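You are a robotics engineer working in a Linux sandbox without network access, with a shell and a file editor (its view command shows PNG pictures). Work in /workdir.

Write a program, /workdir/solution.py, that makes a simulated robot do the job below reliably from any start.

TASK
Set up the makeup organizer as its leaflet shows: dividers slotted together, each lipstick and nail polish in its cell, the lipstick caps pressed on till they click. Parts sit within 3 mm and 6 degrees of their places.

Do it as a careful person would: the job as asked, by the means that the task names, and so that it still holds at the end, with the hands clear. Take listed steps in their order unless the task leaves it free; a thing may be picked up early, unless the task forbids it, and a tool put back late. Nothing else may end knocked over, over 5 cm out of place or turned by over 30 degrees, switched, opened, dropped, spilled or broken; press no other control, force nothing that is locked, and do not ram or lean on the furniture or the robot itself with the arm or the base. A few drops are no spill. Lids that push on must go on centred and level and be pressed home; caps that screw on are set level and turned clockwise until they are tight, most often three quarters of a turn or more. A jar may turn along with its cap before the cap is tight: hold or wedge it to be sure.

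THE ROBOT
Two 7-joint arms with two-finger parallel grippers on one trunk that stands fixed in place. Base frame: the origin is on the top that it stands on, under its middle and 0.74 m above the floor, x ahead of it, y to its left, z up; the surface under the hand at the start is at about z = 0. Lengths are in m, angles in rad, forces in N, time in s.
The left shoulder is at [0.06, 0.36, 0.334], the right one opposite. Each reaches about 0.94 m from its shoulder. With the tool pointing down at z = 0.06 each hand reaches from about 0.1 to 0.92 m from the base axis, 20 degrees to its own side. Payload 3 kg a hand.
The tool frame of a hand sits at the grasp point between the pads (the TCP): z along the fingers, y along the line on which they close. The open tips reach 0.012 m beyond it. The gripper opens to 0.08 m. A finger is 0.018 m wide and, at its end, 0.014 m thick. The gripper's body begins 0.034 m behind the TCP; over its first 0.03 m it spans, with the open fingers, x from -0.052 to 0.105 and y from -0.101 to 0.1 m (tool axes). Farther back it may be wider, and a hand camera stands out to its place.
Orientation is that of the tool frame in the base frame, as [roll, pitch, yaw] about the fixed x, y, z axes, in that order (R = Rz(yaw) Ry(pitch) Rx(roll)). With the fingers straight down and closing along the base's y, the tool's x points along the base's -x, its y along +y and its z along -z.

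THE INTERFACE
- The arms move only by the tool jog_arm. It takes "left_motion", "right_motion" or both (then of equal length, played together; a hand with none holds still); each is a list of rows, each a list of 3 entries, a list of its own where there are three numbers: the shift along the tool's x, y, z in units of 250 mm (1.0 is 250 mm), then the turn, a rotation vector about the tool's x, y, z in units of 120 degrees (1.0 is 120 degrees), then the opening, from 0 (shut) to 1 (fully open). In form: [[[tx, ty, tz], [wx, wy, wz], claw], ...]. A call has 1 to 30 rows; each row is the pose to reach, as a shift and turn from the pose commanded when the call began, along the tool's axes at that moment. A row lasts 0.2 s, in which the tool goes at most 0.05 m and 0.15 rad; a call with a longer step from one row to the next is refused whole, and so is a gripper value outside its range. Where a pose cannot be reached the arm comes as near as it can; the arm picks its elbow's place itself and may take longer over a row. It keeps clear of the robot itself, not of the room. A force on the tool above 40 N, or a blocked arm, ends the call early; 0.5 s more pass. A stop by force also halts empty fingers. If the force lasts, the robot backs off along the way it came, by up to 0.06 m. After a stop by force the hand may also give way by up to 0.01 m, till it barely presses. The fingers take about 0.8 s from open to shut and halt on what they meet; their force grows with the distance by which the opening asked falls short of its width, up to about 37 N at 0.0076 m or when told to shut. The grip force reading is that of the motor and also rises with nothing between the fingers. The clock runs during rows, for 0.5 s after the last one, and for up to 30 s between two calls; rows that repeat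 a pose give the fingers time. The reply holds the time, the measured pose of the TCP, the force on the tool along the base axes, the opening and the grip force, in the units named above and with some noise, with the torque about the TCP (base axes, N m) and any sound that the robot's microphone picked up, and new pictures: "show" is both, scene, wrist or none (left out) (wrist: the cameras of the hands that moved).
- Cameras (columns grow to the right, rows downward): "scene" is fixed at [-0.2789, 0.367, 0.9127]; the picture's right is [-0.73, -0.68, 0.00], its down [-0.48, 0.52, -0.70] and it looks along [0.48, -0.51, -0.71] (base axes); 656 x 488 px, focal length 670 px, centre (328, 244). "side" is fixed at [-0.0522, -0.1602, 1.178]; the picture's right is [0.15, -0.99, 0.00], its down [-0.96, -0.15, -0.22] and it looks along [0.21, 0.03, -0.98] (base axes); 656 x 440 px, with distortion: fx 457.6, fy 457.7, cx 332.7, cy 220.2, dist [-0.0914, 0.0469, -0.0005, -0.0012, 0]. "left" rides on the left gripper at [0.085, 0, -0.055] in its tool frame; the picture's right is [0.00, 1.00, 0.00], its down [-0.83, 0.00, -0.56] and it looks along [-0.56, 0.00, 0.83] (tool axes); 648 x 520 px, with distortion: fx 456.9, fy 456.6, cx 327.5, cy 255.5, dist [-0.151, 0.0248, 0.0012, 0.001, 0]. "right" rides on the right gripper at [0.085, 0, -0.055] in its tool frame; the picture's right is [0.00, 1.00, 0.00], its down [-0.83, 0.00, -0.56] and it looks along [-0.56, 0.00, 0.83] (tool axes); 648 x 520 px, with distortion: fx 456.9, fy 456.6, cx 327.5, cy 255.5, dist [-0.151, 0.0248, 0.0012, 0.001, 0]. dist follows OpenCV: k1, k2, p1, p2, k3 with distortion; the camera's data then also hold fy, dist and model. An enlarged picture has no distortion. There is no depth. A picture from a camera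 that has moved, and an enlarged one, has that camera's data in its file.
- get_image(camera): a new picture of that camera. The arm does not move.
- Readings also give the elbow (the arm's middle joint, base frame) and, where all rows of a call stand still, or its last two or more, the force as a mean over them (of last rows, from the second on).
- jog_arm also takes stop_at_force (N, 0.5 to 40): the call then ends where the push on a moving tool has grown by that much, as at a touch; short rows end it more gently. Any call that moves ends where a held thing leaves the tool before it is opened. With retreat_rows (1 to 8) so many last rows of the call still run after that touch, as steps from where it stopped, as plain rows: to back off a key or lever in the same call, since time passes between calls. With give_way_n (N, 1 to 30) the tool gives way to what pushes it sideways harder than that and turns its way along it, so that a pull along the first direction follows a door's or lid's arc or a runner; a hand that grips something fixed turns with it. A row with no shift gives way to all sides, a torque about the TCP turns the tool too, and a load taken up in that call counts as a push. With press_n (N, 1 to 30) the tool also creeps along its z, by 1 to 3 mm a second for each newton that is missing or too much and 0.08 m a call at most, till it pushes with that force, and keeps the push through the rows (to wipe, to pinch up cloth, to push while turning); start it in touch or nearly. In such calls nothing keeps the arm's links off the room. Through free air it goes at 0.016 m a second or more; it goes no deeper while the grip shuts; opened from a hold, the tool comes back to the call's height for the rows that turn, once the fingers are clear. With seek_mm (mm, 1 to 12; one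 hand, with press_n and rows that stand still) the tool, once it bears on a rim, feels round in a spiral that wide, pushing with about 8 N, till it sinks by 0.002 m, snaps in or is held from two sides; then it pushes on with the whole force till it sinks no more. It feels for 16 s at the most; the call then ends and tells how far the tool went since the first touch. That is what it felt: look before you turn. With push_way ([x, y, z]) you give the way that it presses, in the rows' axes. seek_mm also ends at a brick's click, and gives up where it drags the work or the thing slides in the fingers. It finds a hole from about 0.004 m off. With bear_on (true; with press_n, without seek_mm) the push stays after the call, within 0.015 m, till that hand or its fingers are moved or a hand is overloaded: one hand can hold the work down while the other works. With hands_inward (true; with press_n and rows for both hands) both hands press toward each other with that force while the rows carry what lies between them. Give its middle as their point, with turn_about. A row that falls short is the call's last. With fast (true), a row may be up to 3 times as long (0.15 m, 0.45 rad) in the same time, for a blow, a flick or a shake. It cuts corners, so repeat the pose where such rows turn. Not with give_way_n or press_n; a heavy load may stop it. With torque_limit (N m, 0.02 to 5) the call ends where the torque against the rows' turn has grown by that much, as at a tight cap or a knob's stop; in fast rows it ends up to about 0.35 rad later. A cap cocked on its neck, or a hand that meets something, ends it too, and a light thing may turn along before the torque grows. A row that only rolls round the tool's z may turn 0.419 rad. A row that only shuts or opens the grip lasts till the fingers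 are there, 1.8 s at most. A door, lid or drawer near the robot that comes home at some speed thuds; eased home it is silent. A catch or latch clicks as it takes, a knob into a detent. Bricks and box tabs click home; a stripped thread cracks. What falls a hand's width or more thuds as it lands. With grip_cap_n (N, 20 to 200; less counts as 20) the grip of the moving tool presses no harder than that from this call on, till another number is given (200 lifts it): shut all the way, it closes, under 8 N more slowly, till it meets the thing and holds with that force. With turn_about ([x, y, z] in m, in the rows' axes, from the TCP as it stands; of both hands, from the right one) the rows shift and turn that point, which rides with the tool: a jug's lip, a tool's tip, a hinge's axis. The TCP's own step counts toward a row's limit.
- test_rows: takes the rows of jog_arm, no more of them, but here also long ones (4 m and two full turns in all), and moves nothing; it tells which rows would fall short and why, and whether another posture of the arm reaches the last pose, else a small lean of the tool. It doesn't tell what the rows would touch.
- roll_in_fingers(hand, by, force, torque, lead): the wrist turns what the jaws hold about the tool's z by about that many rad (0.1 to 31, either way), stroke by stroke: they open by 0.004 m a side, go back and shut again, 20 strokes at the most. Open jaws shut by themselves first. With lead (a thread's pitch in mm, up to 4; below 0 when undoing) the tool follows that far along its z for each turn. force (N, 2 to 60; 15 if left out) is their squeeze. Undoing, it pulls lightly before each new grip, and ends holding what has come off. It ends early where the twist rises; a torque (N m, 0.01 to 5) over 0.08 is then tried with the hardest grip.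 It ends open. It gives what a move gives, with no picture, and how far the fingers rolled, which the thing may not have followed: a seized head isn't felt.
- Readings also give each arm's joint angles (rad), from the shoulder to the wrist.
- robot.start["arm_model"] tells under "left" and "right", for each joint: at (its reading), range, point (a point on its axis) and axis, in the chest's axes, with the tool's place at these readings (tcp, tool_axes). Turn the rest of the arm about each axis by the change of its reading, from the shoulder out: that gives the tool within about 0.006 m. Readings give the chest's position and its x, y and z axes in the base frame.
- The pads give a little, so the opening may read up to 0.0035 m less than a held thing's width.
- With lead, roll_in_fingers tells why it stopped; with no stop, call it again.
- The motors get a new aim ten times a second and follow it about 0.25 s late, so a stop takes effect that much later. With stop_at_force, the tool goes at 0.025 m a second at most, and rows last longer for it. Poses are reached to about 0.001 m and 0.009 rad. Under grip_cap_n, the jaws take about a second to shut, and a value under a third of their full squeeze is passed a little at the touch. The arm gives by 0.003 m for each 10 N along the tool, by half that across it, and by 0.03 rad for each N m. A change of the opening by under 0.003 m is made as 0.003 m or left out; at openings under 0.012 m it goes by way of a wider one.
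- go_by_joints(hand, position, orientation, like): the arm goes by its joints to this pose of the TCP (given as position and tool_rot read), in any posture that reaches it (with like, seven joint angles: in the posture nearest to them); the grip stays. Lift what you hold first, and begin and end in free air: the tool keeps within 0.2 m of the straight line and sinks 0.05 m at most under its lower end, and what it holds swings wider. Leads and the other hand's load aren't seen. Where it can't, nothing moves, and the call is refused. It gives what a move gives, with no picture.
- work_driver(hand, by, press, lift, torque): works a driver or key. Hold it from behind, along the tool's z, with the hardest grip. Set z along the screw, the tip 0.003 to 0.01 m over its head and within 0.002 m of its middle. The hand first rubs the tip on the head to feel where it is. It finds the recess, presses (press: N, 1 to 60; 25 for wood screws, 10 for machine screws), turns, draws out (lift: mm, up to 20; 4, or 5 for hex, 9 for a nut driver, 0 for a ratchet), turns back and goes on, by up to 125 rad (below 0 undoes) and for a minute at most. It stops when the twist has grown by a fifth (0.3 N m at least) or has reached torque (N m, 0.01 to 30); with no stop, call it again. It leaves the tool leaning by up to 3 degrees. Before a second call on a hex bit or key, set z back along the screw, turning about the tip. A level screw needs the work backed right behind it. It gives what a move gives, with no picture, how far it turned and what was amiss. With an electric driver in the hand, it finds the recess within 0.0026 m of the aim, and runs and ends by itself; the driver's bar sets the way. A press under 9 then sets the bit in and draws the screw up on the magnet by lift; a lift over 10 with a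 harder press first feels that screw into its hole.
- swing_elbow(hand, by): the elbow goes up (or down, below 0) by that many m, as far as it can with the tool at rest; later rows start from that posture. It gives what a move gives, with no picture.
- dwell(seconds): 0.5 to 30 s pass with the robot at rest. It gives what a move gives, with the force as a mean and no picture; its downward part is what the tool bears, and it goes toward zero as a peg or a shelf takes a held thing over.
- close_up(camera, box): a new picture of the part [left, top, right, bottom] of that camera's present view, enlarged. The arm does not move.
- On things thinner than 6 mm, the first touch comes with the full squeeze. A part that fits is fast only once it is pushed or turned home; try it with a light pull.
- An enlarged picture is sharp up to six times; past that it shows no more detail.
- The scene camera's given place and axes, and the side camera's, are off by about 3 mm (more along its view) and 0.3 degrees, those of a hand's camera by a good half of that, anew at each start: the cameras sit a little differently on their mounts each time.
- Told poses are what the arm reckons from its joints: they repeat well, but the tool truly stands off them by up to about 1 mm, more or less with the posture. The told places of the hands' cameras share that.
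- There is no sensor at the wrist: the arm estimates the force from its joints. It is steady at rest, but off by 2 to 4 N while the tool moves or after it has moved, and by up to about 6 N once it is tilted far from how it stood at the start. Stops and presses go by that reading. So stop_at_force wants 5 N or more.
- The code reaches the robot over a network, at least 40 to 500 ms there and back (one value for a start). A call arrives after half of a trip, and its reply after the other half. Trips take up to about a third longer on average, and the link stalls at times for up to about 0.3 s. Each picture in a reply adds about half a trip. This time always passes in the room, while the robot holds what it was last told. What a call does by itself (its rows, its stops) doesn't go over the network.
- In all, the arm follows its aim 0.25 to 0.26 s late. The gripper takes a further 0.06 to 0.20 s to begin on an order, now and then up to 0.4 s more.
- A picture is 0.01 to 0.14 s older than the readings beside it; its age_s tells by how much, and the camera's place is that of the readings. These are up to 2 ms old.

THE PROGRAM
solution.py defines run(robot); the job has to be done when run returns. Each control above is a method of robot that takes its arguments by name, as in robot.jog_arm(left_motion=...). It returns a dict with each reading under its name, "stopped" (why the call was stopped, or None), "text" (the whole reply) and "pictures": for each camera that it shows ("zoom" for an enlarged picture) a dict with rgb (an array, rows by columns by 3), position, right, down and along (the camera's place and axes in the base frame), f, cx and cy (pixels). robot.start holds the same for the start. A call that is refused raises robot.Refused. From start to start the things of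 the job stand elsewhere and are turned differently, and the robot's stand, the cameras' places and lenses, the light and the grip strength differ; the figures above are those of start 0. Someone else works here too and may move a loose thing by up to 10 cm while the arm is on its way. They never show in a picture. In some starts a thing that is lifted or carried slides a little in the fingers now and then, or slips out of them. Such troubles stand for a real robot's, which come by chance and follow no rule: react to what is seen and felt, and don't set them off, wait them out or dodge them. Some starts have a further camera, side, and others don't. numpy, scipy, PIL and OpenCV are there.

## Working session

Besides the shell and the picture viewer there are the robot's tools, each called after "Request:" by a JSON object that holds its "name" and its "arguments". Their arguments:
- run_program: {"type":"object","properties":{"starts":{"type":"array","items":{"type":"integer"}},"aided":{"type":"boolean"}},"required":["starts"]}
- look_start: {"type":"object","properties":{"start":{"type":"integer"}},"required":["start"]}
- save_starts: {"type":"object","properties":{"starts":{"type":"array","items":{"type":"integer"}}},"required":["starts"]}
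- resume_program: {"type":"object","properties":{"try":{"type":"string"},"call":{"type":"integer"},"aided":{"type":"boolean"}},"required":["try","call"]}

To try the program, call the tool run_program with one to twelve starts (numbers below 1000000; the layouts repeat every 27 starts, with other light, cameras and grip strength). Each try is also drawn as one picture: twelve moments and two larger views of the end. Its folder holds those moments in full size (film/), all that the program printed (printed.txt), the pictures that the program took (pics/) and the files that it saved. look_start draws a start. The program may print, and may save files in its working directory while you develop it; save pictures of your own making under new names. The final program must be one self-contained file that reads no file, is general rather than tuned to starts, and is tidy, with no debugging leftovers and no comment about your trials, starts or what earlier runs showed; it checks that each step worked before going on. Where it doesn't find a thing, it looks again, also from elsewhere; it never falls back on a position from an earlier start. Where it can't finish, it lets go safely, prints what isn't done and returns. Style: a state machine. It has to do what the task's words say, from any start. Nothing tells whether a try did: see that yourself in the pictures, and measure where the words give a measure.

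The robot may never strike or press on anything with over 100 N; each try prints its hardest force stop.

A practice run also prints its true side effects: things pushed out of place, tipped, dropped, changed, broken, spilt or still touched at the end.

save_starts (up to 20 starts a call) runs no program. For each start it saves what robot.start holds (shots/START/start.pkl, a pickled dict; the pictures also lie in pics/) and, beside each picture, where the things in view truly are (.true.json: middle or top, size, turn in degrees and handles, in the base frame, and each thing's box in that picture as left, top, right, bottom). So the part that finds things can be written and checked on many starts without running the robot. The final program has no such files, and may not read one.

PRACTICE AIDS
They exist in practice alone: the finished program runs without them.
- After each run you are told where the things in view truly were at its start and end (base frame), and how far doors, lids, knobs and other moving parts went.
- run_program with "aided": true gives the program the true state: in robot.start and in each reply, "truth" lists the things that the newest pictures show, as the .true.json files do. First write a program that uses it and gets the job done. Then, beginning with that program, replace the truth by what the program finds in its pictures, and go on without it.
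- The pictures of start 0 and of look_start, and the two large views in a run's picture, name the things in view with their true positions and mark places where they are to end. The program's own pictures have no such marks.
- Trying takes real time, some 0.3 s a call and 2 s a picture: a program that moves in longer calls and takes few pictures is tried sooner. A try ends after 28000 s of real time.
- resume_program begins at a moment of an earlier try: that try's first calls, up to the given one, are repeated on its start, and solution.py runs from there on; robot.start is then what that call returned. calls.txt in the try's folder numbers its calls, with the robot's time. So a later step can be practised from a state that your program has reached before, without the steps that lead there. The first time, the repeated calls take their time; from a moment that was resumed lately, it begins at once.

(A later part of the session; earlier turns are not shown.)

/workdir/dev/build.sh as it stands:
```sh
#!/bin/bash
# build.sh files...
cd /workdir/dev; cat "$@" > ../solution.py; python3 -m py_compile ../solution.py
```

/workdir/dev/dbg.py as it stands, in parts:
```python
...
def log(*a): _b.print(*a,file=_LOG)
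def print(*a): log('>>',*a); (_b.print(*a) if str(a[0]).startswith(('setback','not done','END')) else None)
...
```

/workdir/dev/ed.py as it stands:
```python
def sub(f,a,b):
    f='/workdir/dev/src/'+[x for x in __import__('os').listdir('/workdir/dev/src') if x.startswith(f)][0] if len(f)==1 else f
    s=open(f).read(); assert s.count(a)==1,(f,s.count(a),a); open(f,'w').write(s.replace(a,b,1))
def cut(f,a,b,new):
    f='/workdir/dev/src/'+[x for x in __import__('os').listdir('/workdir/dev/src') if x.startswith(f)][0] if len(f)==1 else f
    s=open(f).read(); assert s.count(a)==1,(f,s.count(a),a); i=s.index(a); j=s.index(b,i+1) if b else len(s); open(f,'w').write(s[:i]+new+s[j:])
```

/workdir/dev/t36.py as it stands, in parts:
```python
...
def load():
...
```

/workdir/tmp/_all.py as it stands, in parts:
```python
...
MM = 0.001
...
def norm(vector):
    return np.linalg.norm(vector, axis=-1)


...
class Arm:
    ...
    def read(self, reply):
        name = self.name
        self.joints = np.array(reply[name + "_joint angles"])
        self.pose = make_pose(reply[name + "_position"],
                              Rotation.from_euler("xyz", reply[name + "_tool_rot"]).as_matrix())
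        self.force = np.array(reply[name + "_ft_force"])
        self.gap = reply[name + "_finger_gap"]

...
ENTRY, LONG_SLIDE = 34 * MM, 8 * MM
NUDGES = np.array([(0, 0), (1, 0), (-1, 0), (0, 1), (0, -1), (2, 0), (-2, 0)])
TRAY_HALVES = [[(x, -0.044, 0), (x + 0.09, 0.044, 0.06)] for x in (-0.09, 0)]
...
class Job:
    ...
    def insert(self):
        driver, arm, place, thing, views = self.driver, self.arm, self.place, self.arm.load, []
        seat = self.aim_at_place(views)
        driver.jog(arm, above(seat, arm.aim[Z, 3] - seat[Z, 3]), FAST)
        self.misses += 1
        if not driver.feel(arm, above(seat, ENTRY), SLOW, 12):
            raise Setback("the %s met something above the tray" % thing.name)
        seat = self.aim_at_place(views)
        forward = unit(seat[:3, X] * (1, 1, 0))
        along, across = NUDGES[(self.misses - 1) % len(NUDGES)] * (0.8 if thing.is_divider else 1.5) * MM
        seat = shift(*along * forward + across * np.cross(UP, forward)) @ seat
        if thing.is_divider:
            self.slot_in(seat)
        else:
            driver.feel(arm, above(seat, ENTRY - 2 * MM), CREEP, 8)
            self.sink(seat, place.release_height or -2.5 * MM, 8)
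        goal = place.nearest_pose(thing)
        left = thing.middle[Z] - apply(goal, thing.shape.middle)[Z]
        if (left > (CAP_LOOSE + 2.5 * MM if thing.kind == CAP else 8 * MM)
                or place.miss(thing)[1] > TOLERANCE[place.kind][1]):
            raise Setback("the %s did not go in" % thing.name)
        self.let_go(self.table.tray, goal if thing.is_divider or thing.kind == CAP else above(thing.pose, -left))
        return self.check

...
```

```bash
cd /workdir/dev; export OMP_NUM_THREADS=1; cat > /tmp/a.py <<'E'
import re,glob,pickle,numpy as np
np.set_printoptions(precision=2,suppress=True)
rows=[]
for f in sorted(glob.glob('/workdir/runs/02[679]*/log.txt')+glob.glob('/workdir/runs/03[12]*/log.txt')):
    s=open(f).read(); miss=0
    for m in re.finditer(r'INSERT #(\d+) \S+ lipstick cap (\w+) tilt (\d+)\n(.*?)\n(CHECK|RECOVER)',s,re.S):
        b=m.group(4); ok=m.group(5)=='CHECK'; k=miss; miss=0 if ok or miss>=6 else miss+1
        h=re.findall(r'held lipstick cap s=(\S+) .*? vs truth \[(.*?)\]',b); l=re.findall(r'fit \w+ lipstick s=(\S+) .*? vs truth \[(.*?)\]',b)
        if len(h)<2 or len(l)<2: continue
        eh=np.array(h[-1][1].split(),float); el=np.array(l[-1][1].split(),float)
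        R=pickle.load(open(f[:-7]+'s%04d.pkl'%int(m.group(1)),'rb')); P=R['model']['job']['target'][2]
        fw=P[:3,0]*(1,1,0); fw/=np.linalg.norm(fw); sd=np.cross((0,0,1),fw)
        nud=np.array([(0,0),(1,0),(-1,0),(0,1),(0,-1),(2,0),(-2,0)][k])*1.5
        e=-(eh-el); e=np.array([e@fw,e@sd]) if np.linalg.norm(eh)<6 else np.full(2,np.nan)
        ps=[np.array(x.split(),float) for x in re.findall(r'jog \w p\[(.*?)\]',b)]
        drift=(ps[3]-ps[2]) if len(ps)>3 else np.zeros(3)
        rows.append((ok,k,*e,*nud,drift@fw,drift@sd,np.sign(P[2,0])*int(m.group(3))))
A=np.array(rows,float); F=A[A[:,1]==0]
print('first tries',len(F),F[:,0].mean())
for ok in (1,0): print(ok,'err mean',np.nanmean(F[F[:,0]==ok,2:4],0),'sd',np.nanstd(F[F[:,0]==ok,2:4],0),'drift',F[F[:,0]==ok,6:8].mean(0),F[F[:,0]==ok,6:8].std(0))
for k in range(7): print(k,int((A[:,1]==k).sum()),int(A[A[:,1]==k,0].sum()))
x=A[:,2]+A[:,4]
for lo in np.arange(-3,3,0.5):
    s=(x>=lo)&(x<lo+.5)&(abs(A[:,3]+A[:,5])<1); print('fw %.1f: %d/%d'%(lo,A[s,0].sum(),s.sum()),end='; ')
print()
y=A[:,3]+A[:,5]
for lo in np.arange(-2.5,2.5,0.5):
    s=(y>=lo)&(y<lo+.5)&(abs(x+.5)<1); print('sd %.1f: %d/%d'%(lo,A[s,0].sum(),s.sum()),end='; ')
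print(); print(np.unique(F[:,8],return_counts=True), np.unique(F[F[:,0]==0,8],return_counts=True))
E
python3 /tmp/a.py
```

```text
first tries 162 0.8024691358024691
1 err mean [-0.02  0.03] sd [0.56 0.4 ] drift [-0.01 -0.05] [0.34 0.32]
0 err mean [0.42 0.22] sd [1.09 0.48] drift [ 0.28 -0.04] [0.41 0.35]
0 162 130
1 37 8
2 29 15
3 14 1
4 13 2
5 11 0
6 8 1
fw -3.0: 0/5; fw -2.5: 0/1; fw -2.0: 1/2; fw -1.5: 6/9; fw -1.0: 20/31; fw -0.5: 33/37; fw 0.0: 30/36; fw 0.5: 18/25; fw 1.0: 5/11; fw 1.5: 1/9; fw 2.0: 0/7; fw 2.5: 0/4; 
sd -2.5: 0/2; sd -2.0: 0/3; sd -1.5: 0/1; sd -1.0: 12/15; sd -0.5: 29/35; sd 0.0: 36/46; sd 0.5: 12/17; sd 1.0: 2/6; sd 1.5: 0/2; sd 2.0: 0/2; 
(array([-52., -50., -49., -44., -41., -38., -12.,  -0.,  12.,  56.]), array([73,  1,  2, 58,  2, 10,  1,  2,  4,  9])) (array([-52., -50., -44., -38.,  56.]), array([12,  1,  9,  1,  9]))
```

```bash
cd /workdir/dev; cat > /tmp/e.py <<'E'
from ed import *
sub('h','''NUDGES = np.array([(0, 0), (1, 0), (-1, 0), (0, 1), (0, -1), (2, 0), (-2, 0)])''','''NUDGES = np.array([(0, 0), (-1, 0), (1, 0), (0, -1), (0, 1), (-2, 0), (2, 0)])''')
sub('h','''(0.8 if thing.is_divider else 1.5) * MM''','''(0.8 if thing.is_divider else 1.25) * MM''')
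E
./py /tmp/e.py; cat exp11.py; echo; cat exp10.py; grep -h "slipped out" ../runs/0[23]*/printed.txt | sort | uniq -c; for d in ../runs/02[2-7]* ../runs/03*; do [ -f $d/log.txt ] && grep -B4 "slipped out" $d/log.txt | grep -oE "^(CARRY|TAKE|INSERT|SET_DOWN|RECOVER)" | tail -3 | tr '\n' ' '; done; echo; ./lg 032_start156 715 760 | grep -v "^[0-9]* fit" | cut -c1-130 | head -40
```

```text
_S={}
def HOOK(job,name):
    if not _S:
        r=_S['r']=np.random.default_rng(int(SPY.start['pictures']['scene']['rgb'].sum()))
        _S['plan']={k:int(r.integers(1,5)) for k in (LIPSTICK,CAP,POLISH)}; _S['n']=collections.Counter(); _S['from']=None
    if max(job.setbacks.values(),default=0)>=5 or job.setbacks.total()>20: raise Stop
    if name=='carry': _S['from']=job.arm.aim[:3,3].copy()
    if name=='insert':
        arm=job.arm; th=arm.load; r=_S['r']; _S['n'][th.kind]+=1
        if _S['n'][th.kind]==_S['plan'].get(th.kind):
            d=unit((_S['from']-arm.aim[:3,3])*(1,1,0))*r.choice([0,0.015,0.03,0.05,0.07])
            job.driver.jog(arm,shift(*d)@arm.aim,FAST)
            log('>> dev drop',th.name,name,_mm(d))
            arm.load=None; th.lose(); job.driver.set_opening(arm,job.grasp.width+0.01)
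            raise Setback('dev drop '+th.kind)
_ff=Table.find_fallen
def _ff2(s,t,v,n,x):
    _ff(s,t,v,n,x); log('      FALLEN',t.name,None if t.pose is None else (_mm(apply(inverse(s.tray.pose),t.middle)),'up',t.pose[2,:3],_vs_truth(t)))
Table.find_fallen=_ff2


_S={}
def HOOK(job,name):
    if not _S:
        r=_S['r']=np.random.default_rng(int(SPY.start['pictures']['scene']['rgb'].sum()))
        _S['n']=int(r.choice([1,1,2,3,4])); _S['state']=r.choice(['carry','insert','insert']); _S['done']=False; _S['from']=None
    if job.setbacks.total()>=10: raise Stop
    if name=='choose' and all(p.is_done() for p in job.places[:4]) and not job.unchecked_dividers():
        print('END dividers done'); raise Stop
    if name=='carry': _S['from']=job.arm.aim[:3,3].copy()
    if name==_S['state'] and not _S['done'] and sum(job.picks.values())>=_S['n'] and job.arm.load.is_divider:
        arm=job.arm; th=arm.load; r=_S['r']; _S['done']=True
        to=job.table.tray.middle if name=='carry' else _S['from']
        d=(to-arm.aim[:3,3])*(1,1,0)*r.uniform(0,0.6)
        job.driver.jog(arm,shift(*d)@arm.aim,FAST)
        print('setback: dev drop',th.name,name,_mm(d))
        arm.load=None; th.lose(); job.driver.set_opening(arm,0.02)
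        raise Setback('dev drop')
_ff=Table.find_fallen
def _ff2(s,t,v,n,x):
    _ff(s,t,v,n,x); log('      FALLEN',t.name,None if t.pose is None else (_mm(t.middle),'up',t.pose[2,:3],_vs_truth(t)))
Table.find_fallen=_ff2
      2 setback: the lipstick cap slipped out of the fingers
      2 setback: the long divider slipped out of the fingers
      3 setback: the pink nail polish slipped out of the fingers
      1 setback: the purple nail polish slipped out of the fingers
      1 setback: the red lipstick slipped out of the fingers

#716 1167.4 jog r p[424.9 -487.2 99.8] F[1.1, 0.8, -1.1] gap 35.0/0
TAKE #716 [1167s]
#717 1170.4 jog r p[425.2 -487.2 65.5] F[-0.2, 1.1, -0.9] gap 35.0/0
#718 1171.8 jog r p[425.2 -487.2 65.5] F[0.0, 1.1, -0.9] gap 16.7/29
#719 1174.2 jog r p[424.9 -487.1 94.9] F[0.0, 1.3, -2.0] gap 0.0/22 stopped in row 10 (right hand): the held thing left the tool; 
719 LOST pink nail polish
719 >> setback: the pink nail polish slipped out of the fingers
RECOVER #719 [1174s]
#720 1176.8 jog r p[424.7 -487.1 125.2] F[-0.6, 0.8, -2.7] gap 0.0/23
#721 1178.2 jog r p[424.8 -487.7 180.4] F[0.3, 2.6, -1.7] gap 0.0/22
CHOOSE #721 [1178s]
SEARCH #721 [1178s]
CHOOSE #731 [1191s]
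APPROACH #731 [1191s] pink nail polish right tilt 0
#732 1202.8 jog r p[458.6 -511.9 200.7] F[-0.7, 1.9, -1.7] gap 35.0/0
#737 1209.8 jog r p[423.9 -486.9 150.1] F[1.4, 0.9, -2.2] gap 35.0/0
#738 1213.7 jog r p[424.4 -487.2 99.8] F[0.2, 1.8, 1.3] gap 35.0/0
#741 1214.9 jog r p[424.3 -487.2 100.0] F[0.0, 1.7, 1.2] gap 35.0/0
TAKE #741 [1215s]
#742 1217.9 jog r p[424.4 -487.2 65.5] F[-0.6, 0.9, 0.0] gap 35.0/0
#743 1219.5 jog r p[424.4 -487.1 65.4] F[-0.6, 1.0, 0.0] gap 16.7/28
#744 1222.1 jog r p[424.3 -486.9 95.2] F[0.6, 2.0, -1.9] gap 16.7/29
#745 1223.5 jog r p[424.1 -486.6 150.3] F[0.8, 2.0, -1.2] gap 0.0/23 stopped in row 4 (right hand): the held thing left the tool; 
745 LOST pink nail polish
745 >> setback: the pink nail polish slipped out of the fingers
RECOVER #745 [1224s]
CHOOSE #745 [1224s]
SEARCH #745 [1224s]
CHOOSE #755 [1237s]
APPROACH #755 [1237s] pink nail polish right tilt 0
#756 1249.8 jog r p[428.0 -444.6 200.9] F[0.4, -0.2, 0.0] gap 35.0/0
#760 1253.1 jog r p[425.1 -487.1 149.9] F[-0.6, 2.0, 0.2] gap 35.0/0
```

```bash
cd /workdir/dev; ./build.sh src/*.py dbg.py exp11.py; cp -r src ../tmp/src_033; wc -l ../solution.py
```

```text
2679 ../solution.py
```

Request:
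{"name": "run_program", "arguments": {"starts": [160,161,162,163,164,165,166,167,168,169], "aided": true}}

```text
start 160: the program ran to its end; ended at 2292 s after 1224 calls; force stops 0; side effects: none; picture: runs/033_start160/film.png
truly, at the start (base frame, m): makeup organizer middle [0.155, -0.125, 0.017], turned 116.0 degrees; long divider middle [0.492, 0.249, 0.022], turned -85.0 degrees; short divider middle [0.452, 0.246, 0.022], turned -85.0 degrees; short divider middle [0.412, 0.243, 0.022], turned -85.0 degrees; short divider middle [0.372, 0.239, 0.022], turned -85.0 degrees; red lipstick middle [0.465, -0.146, 0.033], turned 121.0 degrees; red nail polish middle [0.373, -0.043, 0.036], turned 6.0 degrees; pink lipstick middle [0.311, -0.052, 0.033], turned -36.0 degrees; pink nail polish middle [0.386, -0.112, 0.036], turned -118.0 degrees; orange lipstick middle [0.452, -0.227, 0.033], turned 58.0 degrees; orange nail polish middle [0.303, -0.19, 0.036], turned 106.0 degrees; purple lipstick middle [0.453, -0.042, 0.033], turned 86.0 degrees; purple nail polish middle [0.367, -0.404, 0.036], turned 30.0 degrees; lipstick cap middle [0.191, 0.057, 0.012], turned -36.0 degrees; lipstick cap middle [0.531, -0.371, 0.012], turned 123.0 degrees; lipstick cap middle [0.173, -0.302, 0.012], turned -31.0 degrees
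truly, at the end (base frame, m): makeup organizer middle [0.155, -0.126, 0.017], turned 116.0 degrees; long divider middle [0.158, -0.124, 0.024], turned 116.0 degrees; short divider middle [0.155, -0.126, 0.024], turned -154.0 degrees; short divider middle [0.172, -0.162, 0.024], turned -154.0 degrees; short divider middle [0.137, -0.09, 0.024], turned -154.0 degrees; red lipstick middle [0.4, -0.025, 0.033], turned -40.0 degrees; red nail polish middle [0.166, -0.187, 0.046], turned 116.0 degrees; pink lipstick middle [0.182, -0.137, 0.043], turned -45.0 degrees; pink nail polish middle [0.149, -0.151, 0.046], turned -155.0 degrees; orange lipstick middle [0.172, -0.104, 0.044], turned -42.0 degrees; orange nail polish middle [0.132, -0.116, 0.046], turned -64.0 degrees; purple lipstick middle [0.146, -0.052, 0.042], turned 42.0 degrees; purple nail polish middle [0.254, -0.094, 0.016], turned -3.0 degrees; lipstick cap middle [0.4, -0.025, 0.053], turned 81.0 degrees; lipstick cap middle [0.18, -0.11, 0.062], turned 152.0 degrees; lipstick cap middle [0.181, -0.137, 0.064], turned 88.0 degrees
setback: dev drop lipstick
setback: the fingers did not close on the pink lipstick
setback: the fingers did not close on the pink lipstick
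setback: the fingers did not close on the pink lipstick
setback: the lipstick cap slipped out of the fingers
setback: dev drop lipstick cap
setback: dev drop nail polish
setback: the red capped lipstick has been taken too often
setback: the red capped lipstick has been taken too often
setback: the red capped lipstick has been taken too often
setback: the red capped lipstick has been taken too often
setback: the red capped lipstick has been taken too often
END stopped by dev hook
END t=2292 real=3202 setbacks=12

start 161: the program ran to its end; ended at 1871 s after 952 calls; force stops 0; side effects: none; picture: runs/033_start161/film.png
truly, at the start (base frame, m): makeup organizer middle [0.348, -0.144, 0.017], turned -5.0 degrees; long divider middle [0.368, 0.16, 0.022], turned -99.0 degrees; short divider middle [0.329, 0.166, 0.022], turned -99.0 degrees; short divider middle [0.289, 0.173, 0.022], turned -99.0 degrees; short divider middle [0.25, 0.179, 0.022], turned -99.0 degrees; red lipstick middle [0.456, -0.431, 0.033], turned -133.0 degrees; red nail polish middle [0.294, -0.048, 0.036], turned -128.0 degrees; pink lipstick middle [0.292, -0.331, 0.033], turned 53.0 degrees; pink nail polish middle [0.412, -0.245, 0.036], turned 47.0 degrees; orange lipstick middle [0.374, -0.309, 0.033], turned -77.0 degrees; orange nail polish middle [0.443, -0.02, 0.036], turned -90.0 degrees; purple lipstick middle [0.072, -0.092, 0.033], turned 177.0 degrees; purple nail polish middle [0.329, -0.235, 0.036], turned -119.0 degrees; lipstick cap middle [0.151, -0.257, 0.012], turned -44.0 degrees; lipstick cap middle [0.228, -0.4, 0.012], turned -126.0 degrees; lipstick cap middle [0.584, -0.256, 0.012], turned -140.0 degrees
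truly, at the end (base frame, m): makeup organizer middle [0.348, -0.144, 0.017], turned -5.0 degrees; long divider middle [0.348, -0.148, 0.024], turned 175.0 degrees; short divider middle [0.388, -0.147, 0.024], turned 85.0 degrees; short divider middle [0.308, -0.14, 0.024], turned 85.0 degrees; short divider middle [0.348, -0.144, 0.024], turned 85.0 degrees; red lipstick middle [0.288, -0.157, 0.043], turned -138.0 degrees; red nail polish middle [0.29, -0.124, 0.046], turned 0.0 degrees; pink lipstick middle [0.326, -0.164, 0.043], turned 6.0 degrees; pink nail polish middle [0.33, -0.127, 0.046], turned -5.0 degrees; orange lipstick middle [0.367, -0.166, 0.043], turned 158.0 degrees; orange nail polish middle [0.369, -0.129, 0.046], turned -94.0 degrees; purple lipstick middle [0.406, -0.169, 0.043], turned -158.0 degrees; purple nail polish middle [0.409, -0.133, 0.046], turned 176.0 degrees; lipstick cap middle [0.406, -0.169, 0.063], turned 52.0 degrees; lipstick cap middle [0.326, -0.164, 0.063], turned 70.0 degrees; lipstick cap middle [0.367, -0.166, 0.063], turned 37.0 degrees
setback: dev drop lipstick
setback: dev drop lipstick cap
setback: dev drop nail polish
END t=1871 real=2744 setbacks=3

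start 162: the program ran to its end; ended at 2049 s after 1064 calls; force stops 0; side effects: none; picture: runs/033_start162/film.png
truly, at the start (base frame, m): makeup organizer middle [0.223, -0.211, 0.017], turned 176.0 degrees; long divider middle [0.37, 0.174, 0.022], turned -90.0 degrees; short divider middle [0.33, 0.174, 0.022], turned -90.0 degrees; short divider middle [0.29, 0.174, 0.022], turned -90.0 degrees; short divider middle [0.25, 0.174, 0.022], turned -90.0 degrees; red lipstick middle [0.301, -0.115, 0.033], turned 129.0 degrees; red nail polish middle [0.393, -0.152, 0.036], turned -4.0 degrees; pink lipstick middle [0.553, -0.507, 0.033], turned 6.0 degrees; pink nail polish middle [0.22, -0.526, 0.036], turned 25.0 degrees; orange lipstick middle [0.094, -0.17, 0.033], turned -32.0 degrees; orange nail polish middle [0.332, -0.471, 0.036], turned -71.0 degrees; purple lipstick middle [0.374, -0.276, 0.033], turned -32.0 degrees; purple nail polish middle [0.284, -0.346, 0.036], turned 152.0 degrees; lipstick cap middle [0.303, 0.005, 0.012], turned -3.0 degrees; lipstick cap middle [0.357, -0.082, 0.012], turned -132.0 degrees; lipstick cap middle [0.356, -0.332, 0.012], turned -12.0 degrees
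truly, at the end (base frame, m): makeup organizer middle [0.222, -0.211, 0.017], turned 176.0 degrees; long divider middle [0.223, -0.207, 0.024], turned -4.0 degrees; short divider middle [0.223, -0.211, 0.024], turned -94.0 degrees; short divider middle [0.262, -0.214, 0.024], turned -94.0 degrees; short divider middle [0.182, -0.208, 0.024], turned -94.0 degrees; red lipstick middle [0.284, -0.195, 0.043], turned -87.0 degrees; red nail polish middle [0.281, -0.23, 0.046], turned -95.0 degrees; pink lipstick middle [0.244, -0.193, 0.043], turned 48.0 degrees; pink nail polish middle [0.242, -0.228, 0.046], turned 175.0 degrees; orange lipstick middle [0.204, -0.189, 0.043], turned -16.0 degrees; orange nail polish middle [0.202, -0.224, 0.046], turned 176.0 degrees; purple lipstick middle [0.164, -0.187, 0.043], turned -96.0 degrees; purple nail polish middle [0.198, -0.322, 0.016], turned -167.0 degrees; lipstick cap middle [0.204, -0.189, 0.063], turned 85.0 degrees; lipstick cap middle [0.164, -0.187, 0.063], turned 11.0 degrees; lipstick cap middle [0.284, -0.195, 0.063], turned 41.0 degrees
setback: dev drop lipstick
setback: dev drop lipstick cap
setback: the lipstick cap did not go in
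setback: the lipstick cap did not go in
setback: the lipstick cap did not go in
setback: dev drop nail polish
setback: no way to take the purple nail polish
setback: no way to take the purple nail polish
setback: no way to take the purple nail polish
setback: no way to take the purple nail polish
setback: no way to take the purple nail polish
END stopped by dev hook
END t=2048 real=2736 setbacks=11

start 163: the program ran to its end; ended at 1787 s after 984 calls; force stops 0; side effects: none; picture: runs/033_start163/film.png
truly, at the start (base frame, m): makeup organizer middle [0.232, -0.134, 0.017], turned -9.0 degrees; long divider middle [0.4, 0.158, 0.022], turned -127.0 degrees; short divider middle [0.368, 0.182, 0.022], turned -127.0 degrees; short divider middle [0.336, 0.206, 0.022], turned -127.0 degrees; short divider middle [0.303, 0.23, 0.022], turned -127.0 degrees; red lipstick middle [0.552, -0.437, 0.033], turned -24.0 degrees; red nail polish middle [0.388, -0.28, 0.036], turned -120.0 degrees; pink lipstick middle [0.177, 0.076, 0.033], turned -46.0 degrees; pink nail polish middle [0.257, -0.015, 0.036], turned -42.0 degrees; orange lipstick middle [0.303, -0.236, 0.033], turned -138.0 degrees; orange nail polish middle [0.438, -0.074, 0.036], turned -99.0 degrees; purple lipstick middle [0.404, -0.015, 0.033], turned -27.0 degrees; purple nail polish middle [0.42, -0.444, 0.036], turned 166.0 degrees; lipstick cap middle [0.21, -0.33, 0.012], turned 80.0 degrees; lipstick cap middle [0.302, -0.418, 0.012], turned 13.0 degrees; lipstick cap middle [0.072, -0.117, 0.012], turned 18.0 degrees
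truly, at the end (base frame, m): makeup organizer middle [0.233, -0.134, 0.017], turned -9.0 degrees; long divider middle [0.232, -0.138, 0.024], turned -9.0 degrees; short divider middle [0.233, -0.134, 0.024], turned 81.0 degrees; short divider middle [0.272, -0.14, 0.024], turned 82.0 degrees; short divider middle [0.193, -0.128, 0.024], turned 81.0 degrees; red lipstick middle [0.171, -0.144, 0.043], turned 72.0 degrees; red nail polish middle [0.176, -0.108, 0.046], turned -98.0 degrees; pink lipstick middle [0.21, -0.151, 0.043], turned -25.0 degrees; pink nail polish middle [0.216, -0.115, 0.046], turned 172.0 degrees; orange lipstick middle [0.25, -0.157, 0.043], turned -54.0 degrees; orange nail polish middle [0.255, -0.122, 0.046], turned 81.0 degrees; purple lipstick middle [0.289, -0.163, 0.043], turned -126.0 degrees; purple nail polish middle [0.294, -0.127, 0.046], turned -98.0 degrees; lipstick cap middle [0.21, -0.151, 0.063], turned 51.0 degrees; lipstick cap middle [0.25, -0.157, 0.063], turned -159.0 degrees; lipstick cap middle [0.289, -0.163, 0.063], turned 48.0 degrees
setback: dev drop lipstick
setback: dev drop lipstick cap
setback: the lipstick cap did not go in
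setback: dev drop nail polish
END t=1786 real=2526 setbacks=4

start 164: the program ran to its end; ended at 2176 s after 1115 calls; force stops 0; side effects: none; picture: runs/033_start164/film.png
truly, at the start (base frame, m): makeup organizer middle [0.299, -0.044, 0.017], turned 81.0 degrees; long divider middle [0.416, 0.136, 0.022], turned -118.0 degrees; short divider middle [0.38, 0.155, 0.022], turned -118.0 degrees; short divider middle [0.345, 0.173, 0.022], turned -118.0 degrees; short divider middle [0.309, 0.192, 0.022], turned -118.0 degrees; red lipstick middle [0.377, -0.434, 0.033], turned -173.0 degrees; red nail polish middle [0.287, -0.362, 0.036], turned 64.0 degrees; pink lipstick middle [0.152, -0.227, 0.033], turned -91.0 degrees; pink nail polish middle [0.461, -0.145, 0.036], turned -63.0 degrees; orange lipstick middle [0.382, -0.584, 0.033], turned 165.0 degrees; orange nail polish middle [0.627, -0.397, 0.036], turned -27.0 degrees; purple lipstick middle [0.141, -0.465, 0.033], turned -19.0 degrees; purple nail polish middle [0.237, -0.191, 0.036], turned -138.0 degrees; lipstick cap middle [0.266, -0.424, 0.012], turned -74.0 degrees; lipstick cap middle [0.273, -0.571, 0.012], turned 143.0 degrees; lipstick cap middle [0.421, -0.283, 0.012], turned -141.0 degrees
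truly, at the end (base frame, m): makeup organizer middle [0.298, -0.045, 0.017], turned 81.0 degrees; long divider middle [0.302, -0.045, 0.024], turned -98.0 degrees; short divider middle [0.304, -0.005, 0.024], turned 172.0 degrees; short divider middle [0.293, -0.084, 0.024], turned 171.0 degrees; short divider middle [0.298, -0.045, 0.024], turned 172.0 degrees; red lipstick middle [0.309, -0.107, 0.043], turned -60.0 degrees; red nail polish middle [0.287, -0.362, 0.036], turned 64.0 degrees; pink lipstick middle [0.316, -0.068, 0.043], turned 155.0 degrees; pink nail polish middle [0.461, -0.145, 0.036], turned -63.0 degrees; orange lipstick middle [0.321, -0.029, 0.043], turned -143.0 degrees; orange nail polish middle [0.627, -0.397, 0.036], turned -27.0 degrees; purple lipstick middle [0.328, 0.012, 0.043], turned 77.0 degrees; purple nail polish middle [0.237, -0.191, 0.036], turned -138.0 degrees; lipstick cap middle [0.291, -0.216, 0.012], turned -9.0 degrees; lipstick cap middle [0.273, -0.571, 0.012], turned 143.0 degrees; lipstick cap middle [0.309, -0.107, 0.063], turned 173.0 degrees
setback: the views of the tray disagree
setback: the short divider did not go in
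setback: dev drop lipstick
setback: not found: lipstick cap
setback: dev drop lipstick cap
setback: the lipstick cap could not be seen
setback: things near the lipstick cap have moved
setback: the lipstick cap could not be seen
setback: the lipstick cap could not be seen
setback: the lipstick cap could not be seen
setback: not found: lipstick cap
setback: not found: lipstick cap
setback: not found: lipstick cap
setback: not found: lipstick cap
END stopped by dev hook
END t=2175 real=2518 setbacks=14

start 165: the program ran to its end; ended at 2006 s after 1016 calls; force stops 0; side effects: mk stick0 on the floor; picture: runs/033_start165/film.png
truly, at the start (base frame, m): makeup organizer middle [0.288, -0.088, 0.017], turned -63.0 degrees; long divider middle [0.428, 0.22, 0.022], turned -118.0 degrees; short divider middle [0.393, 0.239, 0.022], turned -118.0 degrees; short divider middle [0.357, 0.258, 0.022], turned -118.0 degrees; short divider middle [0.322, 0.277, 0.022], turned -118.0 degrees; red lipstick middle [0.487, 0.043, 0.033], turned -20.0 degrees; red nail polish middle [0.309, -0.281, 0.036], turned -169.0 degrees; pink lipstick middle [0.139, 0.001, 0.033], turned -70.0 degrees; pink nail polish middle [0.267, -0.356, 0.036], turned 97.0 degrees; orange lipstick middle [0.42, -0.102, 0.033], turned 140.0 degrees; orange nail polish middle [0.253, -0.421, 0.036], turned 1.0 degrees; purple lipstick middle [0.243, -0.281, 0.033], turned 135.0 degrees; purple nail polish middle [0.413, -0.011, 0.036], turned 169.0 degrees; lipstick cap middle [0.148, 0.073, 0.012], turned 156.0 degrees; lipstick cap middle [0.142, -0.177, 0.012], turned 16.0 degrees; lipstick cap middle [0.078, -0.228, 0.012], turned 139.0 degrees
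truly, at the end (base frame, m): makeup organizer middle [0.287, -0.087, 0.017], turned -63.0 degrees; long divider middle [0.284, -0.089, 0.024], turned -63.0 degrees; short divider middle [0.269, -0.052, 0.024], turned 27.0 degrees; short divider middle [0.287, -0.087, 0.024], turned 27.0 degrees; short divider middle [0.306, -0.123, 0.024], turned 27.0 degrees; red lipstick middle [-0.23, -0.137, -0.728], turned 156.0 degrees; red nail polish middle [0.309, -0.281, 0.036], turned -169.0 degrees; pink lipstick middle [0.139, 0.001, 0.033], turned -70.0 degrees; pink nail polish middle [0.267, -0.356, 0.036], turned 97.0 degrees; orange lipstick middle [0.42, -0.102, 0.033], turned 140.0 degrees; orange nail polish middle [0.253, -0.421, 0.036], turned 1.0 degrees; purple lipstick middle [0.243, -0.281, 0.033], turned 135.0 degrees; purple nail polish middle [0.413, -0.011, 0.036], turned 169.0 degrees; lipstick cap middle [0.148, 0.073, 0.012], turned 156.0 degrees; lipstick cap middle [0.142, -0.177, 0.012], turned 16.0 degrees; lipstick cap middle [0.078, -0.228, 0.012], turned 139.0 degrees
setback: the short divider slipped out of the fingers
setback: dev drop lipstick
setback: not found: red lipstick
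setback: not found: red lipstick
setback: not found: red lipstick
setback: not found: red lipstick
setback: not found: red lipstick
END stopped by dev hook
END t=2006 real=2086 setbacks=7

start 166: the program ran to its end; ended at 1328 s after 648 calls; force stops 0; side effects: none; picture: runs/033_start166/film.png
truly, at the start (base frame, m): makeup organizer middle [0.385, -0.09, 0.017], turned 40.0 degrees; long divider middle [0.362, 0.104, 0.022], turned -115.0 degrees; short divider middle [0.326, 0.121, 0.022], turned -115.0 degrees; short divider middle [0.29, 0.138, 0.022], turned -115.0 degrees; short divider middle [0.253, 0.155, 0.022], turned -115.0 degrees; red lipstick middle [0.398, -0.319, 0.033], turned -154.0 degrees; red nail polish middle [0.496, -0.369, 0.036], turned -161.0 degrees; pink lipstick middle [0.146, 0.026, 0.033], turned 172.0 degrees; pink nail polish middle [0.193, -0.165, 0.036], turned -112.0 degrees; orange lipstick middle [0.296, -0.243, 0.033], turned -162.0 degrees; orange nail polish middle [0.312, -0.331, 0.036], turned -47.0 degrees; purple lipstick middle [0.513, -0.527, 0.033], turned 45.0 degrees; purple nail polish middle [0.377, -0.223, 0.036], turned 164.0 degrees; lipstick cap middle [0.24, -0.475, 0.012], turned -10.0 degrees; lipstick cap middle [0.244, -0.047, 0.012], turned -14.0 degrees; lipstick cap middle [0.459, -0.496, 0.012], turned 103.0 degrees
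truly, at the end (base frame, m): makeup organizer middle [0.384, -0.09, 0.017], turned 40.0 degrees; long divider middle [0.387, -0.093, 0.024], turned -140.0 degrees; short divider middle [0.415, -0.064, 0.024], turned 130.0 degrees; short divider middle [0.354, -0.116, 0.024], turned 130.0 degrees; short divider middle [0.384, -0.09, 0.024], turned 130.0 degrees; red lipstick middle [0.353, -0.144, 0.043], turned 96.0 degrees; red nail polish middle [0.496, -0.369, 0.036], turned -161.0 degrees; pink lipstick middle [0.382, -0.118, 0.043], turned 122.0 degrees; pink nail polish middle [0.193, -0.165, 0.036], turned -112.0 degrees; orange lipstick middle [0.414, -0.093, 0.043], turned 118.0 degrees; orange nail polish middle [0.312, -0.331, 0.036], turned -47.0 degrees; purple lipstick middle [0.459, -0.146, 0.012], turned -22.0 degrees; purple nail polish middle [0.377, -0.223, 0.036], turned 164.0 degrees; lipstick cap middle [0.24, -0.475, 0.012], turned -10.0 degrees; lipstick cap middle [0.244, -0.047, 0.012], turned -14.0 degrees; lipstick cap middle [0.459, -0.496, 0.012], turned 103.0 degrees
setback: dev drop lipstick
setback: no way to take the purple lipstick
setback: no way to take the purple lipstick
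setback: no way to take the purple lipstick
setback: no way to take the purple lipstick
setback: no way to take the purple lipstick
END stopped by dev hook
END t=1327 real=1769 setbacks=6

start 167: the program ran to its end; ended at 2136 s after 1090 calls; force stops 0; side effects: none; picture: runs/033_start167/film.png
truly, at the start (base frame, m): makeup organizer middle [0.322, -0.127, 0.017], turned -85.0 degrees; long divider middle [0.376, 0.137, 0.022], turned -109.0 degrees; short divider middle [0.339, 0.15, 0.022], turned -109.0 degrees; short divider middle [0.301, 0.163, 0.022], turned -109.0 degrees; short divider middle [0.263, 0.176, 0.022], turned -109.0 degrees; red lipstick middle [0.197, -0.313, 0.033], turned -64.0 degrees; red nail polish middle [0.365, -0.416, 0.036], turned 146.0 degrees; pink lipstick middle [0.343, -0.264, 0.033], turned 93.0 degrees; pink nail polish middle [0.281, -0.37, 0.036], turned 97.0 degrees; orange lipstick middle [0.292, -0.279, 0.033], turned 97.0 degrees; orange nail polish middle [0.316, -0.474, 0.036], turned -19.0 degrees; purple lipstick middle [0.126, -0.073, 0.033], turned -126.0 degrees; purple nail polish middle [0.423, -0.483, 0.036], turned 58.0 degrees; lipstick cap middle [0.42, 0.015, 0.012], turned 54.0 degrees; lipstick cap middle [0.195, -0.15, 0.012], turned 89.0 degrees; lipstick cap middle [0.413, -0.238, 0.012], turned 127.0 degrees
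truly, at the end (base frame, m): makeup organizer middle [0.322, -0.127, 0.017], turned -85.0 degrees; long divider middle [0.318, -0.127, 0.024], turned -86.0 degrees; short divider middle [0.325, -0.167, 0.024], turned 5.0 degrees; short divider middle [0.319, -0.087, 0.024], turned 4.0 degrees; short divider middle [0.322, -0.127, 0.024], turned 4.0 degrees; red lipstick middle [0.298, -0.07, 0.043], turned -165.0 degrees; red nail polish middle [0.333, -0.065, 0.046], turned -175.0 degrees; pink lipstick middle [0.3, -0.108, 0.043], turned 97.0 degrees; pink nail polish middle [0.337, -0.106, 0.046], turned -86.0 degrees; orange lipstick middle [0.304, -0.149, 0.043], turned -49.0 degrees; orange nail polish middle [0.339, -0.146, 0.046], turned 6.0 degrees; purple lipstick middle [0.308, -0.188, 0.043], turned -49.0 degrees; purple nail polish middle [0.342, -0.185, 0.046], turned 94.0 degrees; lipstick cap middle [0.3, -0.108, 0.063], turned -27.0 degrees; lipstick cap middle [0.308, -0.188, 0.063], turned -51.0 degrees; lipstick cap middle [0.298, -0.07, 0.063], turned 66.0 degrees
setback: dev drop lipstick
setback: dev drop lipstick cap
setback: dev drop nail polish
END t=2136 real=2797 setbacks=3

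start 168: the program ran to its end; ended at 2619 s after 1449 calls; force stops 0; side effects: none; picture: runs/033_start168/film.png
truly, at the start (base frame, m): makeup organizer middle [0.364, -0.065, 0.017], turned -83.0 degrees; long divider middle [0.456, 0.097, 0.022], turned -91.0 degrees; short divider middle [0.416, 0.098, 0.022], turned -91.0 degrees; short divider middle [0.376, 0.098, 0.022], turned -91.0 degrees; short divider middle [0.336, 0.099, 0.022], turned -91.0 degrees; red lipstick middle [0.148, -0.481, 0.033], turned 47.0 degrees; red nail polish middle [0.327, -0.273, 0.036], turned -64.0 degrees; pink lipstick middle [0.261, 0.043, 0.033], turned 77.0 degrees; pink nail polish middle [0.41, -0.442, 0.036], turned -79.0 degrees; orange lipstick middle [0.394, -0.514, 0.033], turned -35.0 degrees; orange nail polish middle [0.2, -0.121, 0.036], turned 27.0 degrees; purple lipstick middle [0.33, -0.195, 0.033], turned -40.0 degrees; purple nail polish middle [0.271, -0.503, 0.036], turned -78.0 degrees; lipstick cap middle [0.203, -0.465, 0.012], turned -68.0 degrees; lipstick cap middle [0.403, -0.375, 0.012], turned 150.0 degrees; lipstick cap middle [0.252, -0.298, 0.012], turned 147.0 degrees
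truly, at the end (base frame, m): makeup organizer middle [0.364, -0.066, 0.017], turned -83.0 degrees; long divider middle [0.36, -0.067, 0.024], turned -83.0 degrees; short divider middle [0.364, -0.067, 0.024], turned 7.0 degrees; short divider middle [0.36, -0.027, 0.024], turned 7.0 degrees; short divider middle [0.369, -0.107, 0.024], turned 7.0 degrees; red lipstick middle [0.338, -0.009, 0.043], turned -20.0 degrees; red nail polish middle [0.373, -0.005, 0.046], turned 6.0 degrees; pink lipstick middle [0.342, -0.048, 0.043], turned 67.0 degrees; pink nail polish middle [0.199, -0.1, 0.036], turned 0.0 degrees; orange lipstick middle [0.346, -0.089, 0.043], turned 62.0 degrees; orange nail polish middle [0.455, -0.097, 0.016], turned -132.0 degrees; purple lipstick middle [0.351, -0.128, 0.043], turned 130.0 degrees; purple nail polish middle [0.271, -0.503, 0.036], turned -78.0 degrees; lipstick cap middle [0.346, -0.089, 0.063], turned -38.0 degrees; lipstick cap middle [0.338, -0.009, 0.063], turned -8.0 degrees; lipstick cap middle [0.351, -0.128, 0.063], turned -62.0 degrees
setback: dev drop lipstick
setback: dev drop lipstick cap
setback: the lipstick cap did not go in
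setback: dev drop nail polish
setback: no way to take the orange nail polish
setback: the pink nail polish has been taken too often
setback: the pink nail polish has been taken too often
setback: the pink nail polish has been taken too often
setback: the pink nail polish has been taken too often
setback: the pink nail polish has been taken too often
END stopped by dev hook
END t=2619 real=3752 setbacks=10

start 169: the program ran to its end; ended at 2734 s after 1482 calls; force stops 0; side effects: none; picture: runs/033_start169/film.png
truly, at the start (base frame, m): makeup organizer middle [0.317, -0.011, 0.017], turned 178.0 degrees; long divider middle [0.388, 0.14, 0.022], turned -113.0 degrees; short divider middle [0.352, 0.156, 0.022], turned -113.0 degrees; short divider middle [0.315, 0.171, 0.022], turned -113.0 degrees; short divider middle [0.278, 0.187, 0.022], turned -113.0 degrees; red lipstick middle [0.398, -0.319, 0.033], turned 140.0 degrees; red nail polish middle [0.386, -0.444, 0.036], turned -109.0 degrees; pink lipstick middle [0.233, -0.167, 0.033], turned 152.0 degrees; pink nail polish middle [0.238, -0.48, 0.036], turned -5.0 degrees; orange lipstick middle [0.178, -0.202, 0.033], turned -28.0 degrees; orange nail polish middle [0.357, -0.105, 0.036], turned -75.0 degrees; purple lipstick middle [0.294, -0.339, 0.033], turned -125.0 degrees; purple nail polish middle [0.365, -0.232, 0.036], turned 38.0 degrees; lipstick cap middle [0.311, 0.069, 0.012], turned 161.0 degrees; lipstick cap middle [0.336, -0.531, 0.012], turned -63.0 degrees; lipstick cap middle [0.266, -0.106, 0.012], turned 132.0 degrees
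truly, at the end (base frame, m): makeup organizer middle [0.316, -0.011, 0.017], turned 178.0 degrees; long divider middle [0.316, -0.007, 0.024], turned 178.0 degrees; short divider middle [0.356, -0.013, 0.024], turned -92.0 degrees; short divider middle [0.316, -0.011, 0.024], turned -92.0 degrees; short divider middle [0.276, -0.009, 0.024], turned -92.0 degrees; red lipstick middle [0.376, 0.005, 0.043], turned 53.0 degrees; red nail polish middle [0.375, -0.03, 0.046], turned -2.0 degrees; pink lipstick middle [0.337, 0.008, 0.043], turned -135.0 degrees; pink nail polish middle [0.336, -0.028, 0.046], turned 178.0 degrees; orange lipstick middle [0.297, 0.01, 0.043], turned -106.0 degrees; orange nail polish middle [0.296, -0.025, 0.046], turned 178.0 degrees; purple lipstick middle [0.257, 0.012, 0.043], turned 156.0 degrees; purple nail polish middle [0.256, -0.025, 0.046], turned 0.0 degrees; lipstick cap middle [0.297, 0.01, 0.063], turned 13.0 degrees; lipstick cap middle [0.376, 0.005, 0.063], turned 32.0 degrees; lipstick cap middle [0.337, 0.008, 0.063], turned -59.0 degrees
setback: the short divider did not go in
setback: the short divider did not go in
setback: the short divider did not go in
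setback: the short divider did not go in
setback: dev drop lipstick
setback: dev drop lipstick cap
setback: the lipstick cap did not go in
setback: the lipstick cap did not go in
setback: the lipstick cap did not go in
setback: the purple nail polish slipped out of the fingers
setback: dev drop nail polish
END t=2734 real=3720 setbacks=11
```

```bash
cd /workdir/dev; for s in 160 164 168; do ./sm 033_start$s 9000 | sed -e 's/|slip([^)]*)//g' | cut -c1-2600; done
```

```text
== 033_start160 ; #78 long L0; #115 short L0; #149 short L0; #184 short L0; #219 red lip L0; #251 pink lip L0|dev drop pink lip insert [59.0 37.7 -0.0]|LOST pink lip|!!dev drop lip|SEARCH #270 [476s]; #289 orange pol L0|SD306 orange pol L0; #315 pink lip L0|SD332 pink lip L1; #341 pink lip L38|!!fingers did not close on the pink lip; #356 pink lip L38|!!fingers did not close on the pink lip; #370 pink lip L38|!!fingers did not close on the pink lip|LOST pink lip|SEARCH #384 [722s]; #393 pink lip R46|LOST cap|SEARCH #428 [818s]; #445 orange lip L0; #482 purple lip L12; #533 cap L38; #585 cap R52; #644 cap R12|SD666 cap R12; #675 cap L46|LOST cap|!!cap slipped out of the fingers|SEARCH #694 [1315s]; #710 cap L46; #763 cap L12|SD780 cap L0; #789 cap L46|dev drop cap insert [0.0 0.0 -0.0]|LOST cap|!!dev drop cap|SEARCH #809 [1515s]; #845 red pol L12; #876 pink pol L0; #907 orange pol L12; #939 purple pol L12|dev drop purple pol insert [18.4 -23.7 -0.0]|LOST purple pol|!!dev drop pol|SEARCH #963 [1815s]; #980 red capped lip L0|SD996 red capped lip L0; #1005 red capped lip L0; #1035 red capped lip L0|SD1050 red capped lip L0; #1059 red capped lip L0; #1089 red capped lip L0|SD1105 red capped lip L0; #1114 red capped lip L0; #1144 red capped lip L0|SD1160 red capped lip L0; #1169 red capped lip L0; #1199 red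 capped lip L0|SD1215 red capped lip L0|!!red capped lip has been taken too often x5|END stopped by dev hook|END t=2292 real=3202 setbacks=12
== 033_start164 !!views of the tray disagree; #105 long R0; #150 short R0|!; #209 short R0; #253 short R0; #297 red lip R12|dev drop red lip insert [6.1 -29.4 -0.0]|LOST red lip|!!dev drop lip|SEARCH #319 [618s]|LOST cap|!!not found: cap|SEARCH #405 [773s]; #420 red lip L34|SD442 red lip L56; #451 red lip L0; #483 pink lip L25; #517 orange lip R0; #551 purple lip R60; #611 cap R46|dev drop cap insert [-2.0 -14.9 -0.0]|LOST cap|!!dev drop cap|SEARCH #635 [1247s]; #650 cap R38|!!cap could not be seen; #665 cap L38|!!things near the cap have moved; #677 cap L46; #729 cap L38|!!cap could not be seen; #739 cap R38|!!cap could not be seen; #754 cap R46|!!cap could not be seen|LOST cap|SEARCH #762 [1537s]|LOST cap|!!not found: cap|SEARCH #854 [1722s]|!!not found: cap|SEARCH #931 [1864s]|REF|miss|!!not found: cap|SEARCH #1042 [2049s]|!!not found: cap|END stopped by dev hook|END t=2175 real=2518 setbacks=14
== 033_start168 ; #79 long R0; #123 short L0; #156 short L0; #189 short L0; #223 red lip R52|dev drop red lip insert [-18.6 -46.4 -0.0]|LOST red lip|!!dev drop lip|SEARCH #246 [403s]; #257 red lip L0|SD273 red lip L0; #282 red lip L34; #316 pink lip L0; #348 orange lip R12; #383 purple lip L0; #436 cap R38; #492 cap L12|SD516 cap L0; #525 cap L38|dev drop cap insert [-43.5 24.7 -0.0]|LOST cap|!!dev drop cap|SEARCH #549 [956s]; #574 cap L25|SD597 cap L25; #606 cap L38|!; #672 cap R12|REF|SD700 cap R12; #709 cap L38; #766 red capped lip L0|SD782 red capped lip L0; #791 pink capped lip L0|SD809 pink capped lip L0; #818 cap L0|SD837 cap L0; #846 red capped lip R0; #880 pink capped lip R0; #913 cap L0; #964 red pol L0; #996 pink pol R12; #1029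 orange pol L0|dev drop orange pol insert [-29.4 -6.0 -0.0]|LOST orange pol|!!dev drop pol|SEARCH #1052 [1862s]|!!no way to take the orange pol|LOST orange pol|SEARCH #1079 [1924s]; #1101 pink pol L0|SD1118 pink pol L0; #1127 pink pol L0|LOST orange pol|SEARCH #1167 [2091s]; #1185 pink pol L0|SD1202 pink pol L0; #1211 purple capped lip L0|SD1227 purple capped lip L0; #1236 purple capped lip L0; #1267 pink pol L0; #1300 pink pol L0|SD1319 pink pol L0; #1328 pink pol L0; #1361 pink pol L0|SD1380 pink pol L0; #1389 pink pol L0; #1420 pink pol L0|SD1439 pink pol L0|!!pink pol has been taken too often x5|END stopped by dev hook|END t=2619 real=3752 setbacks=10
```

```bash
cd /workdir/dev; python3 - <<'E'
from PIL import Image
ims=[Image.open('/workdir/runs/033_start%d/film.png'%s).crop((40,600,600,1000)) for s in (160,162,164,166,168)]
W=Image.new('RGB',(560*3,800))
for k,i in enumerate(ims): W.paste(i,(560*(k%3),400*(k//3)))
W.save('/workdir/tmp/m.png')
E
```

```text
(no output)
```

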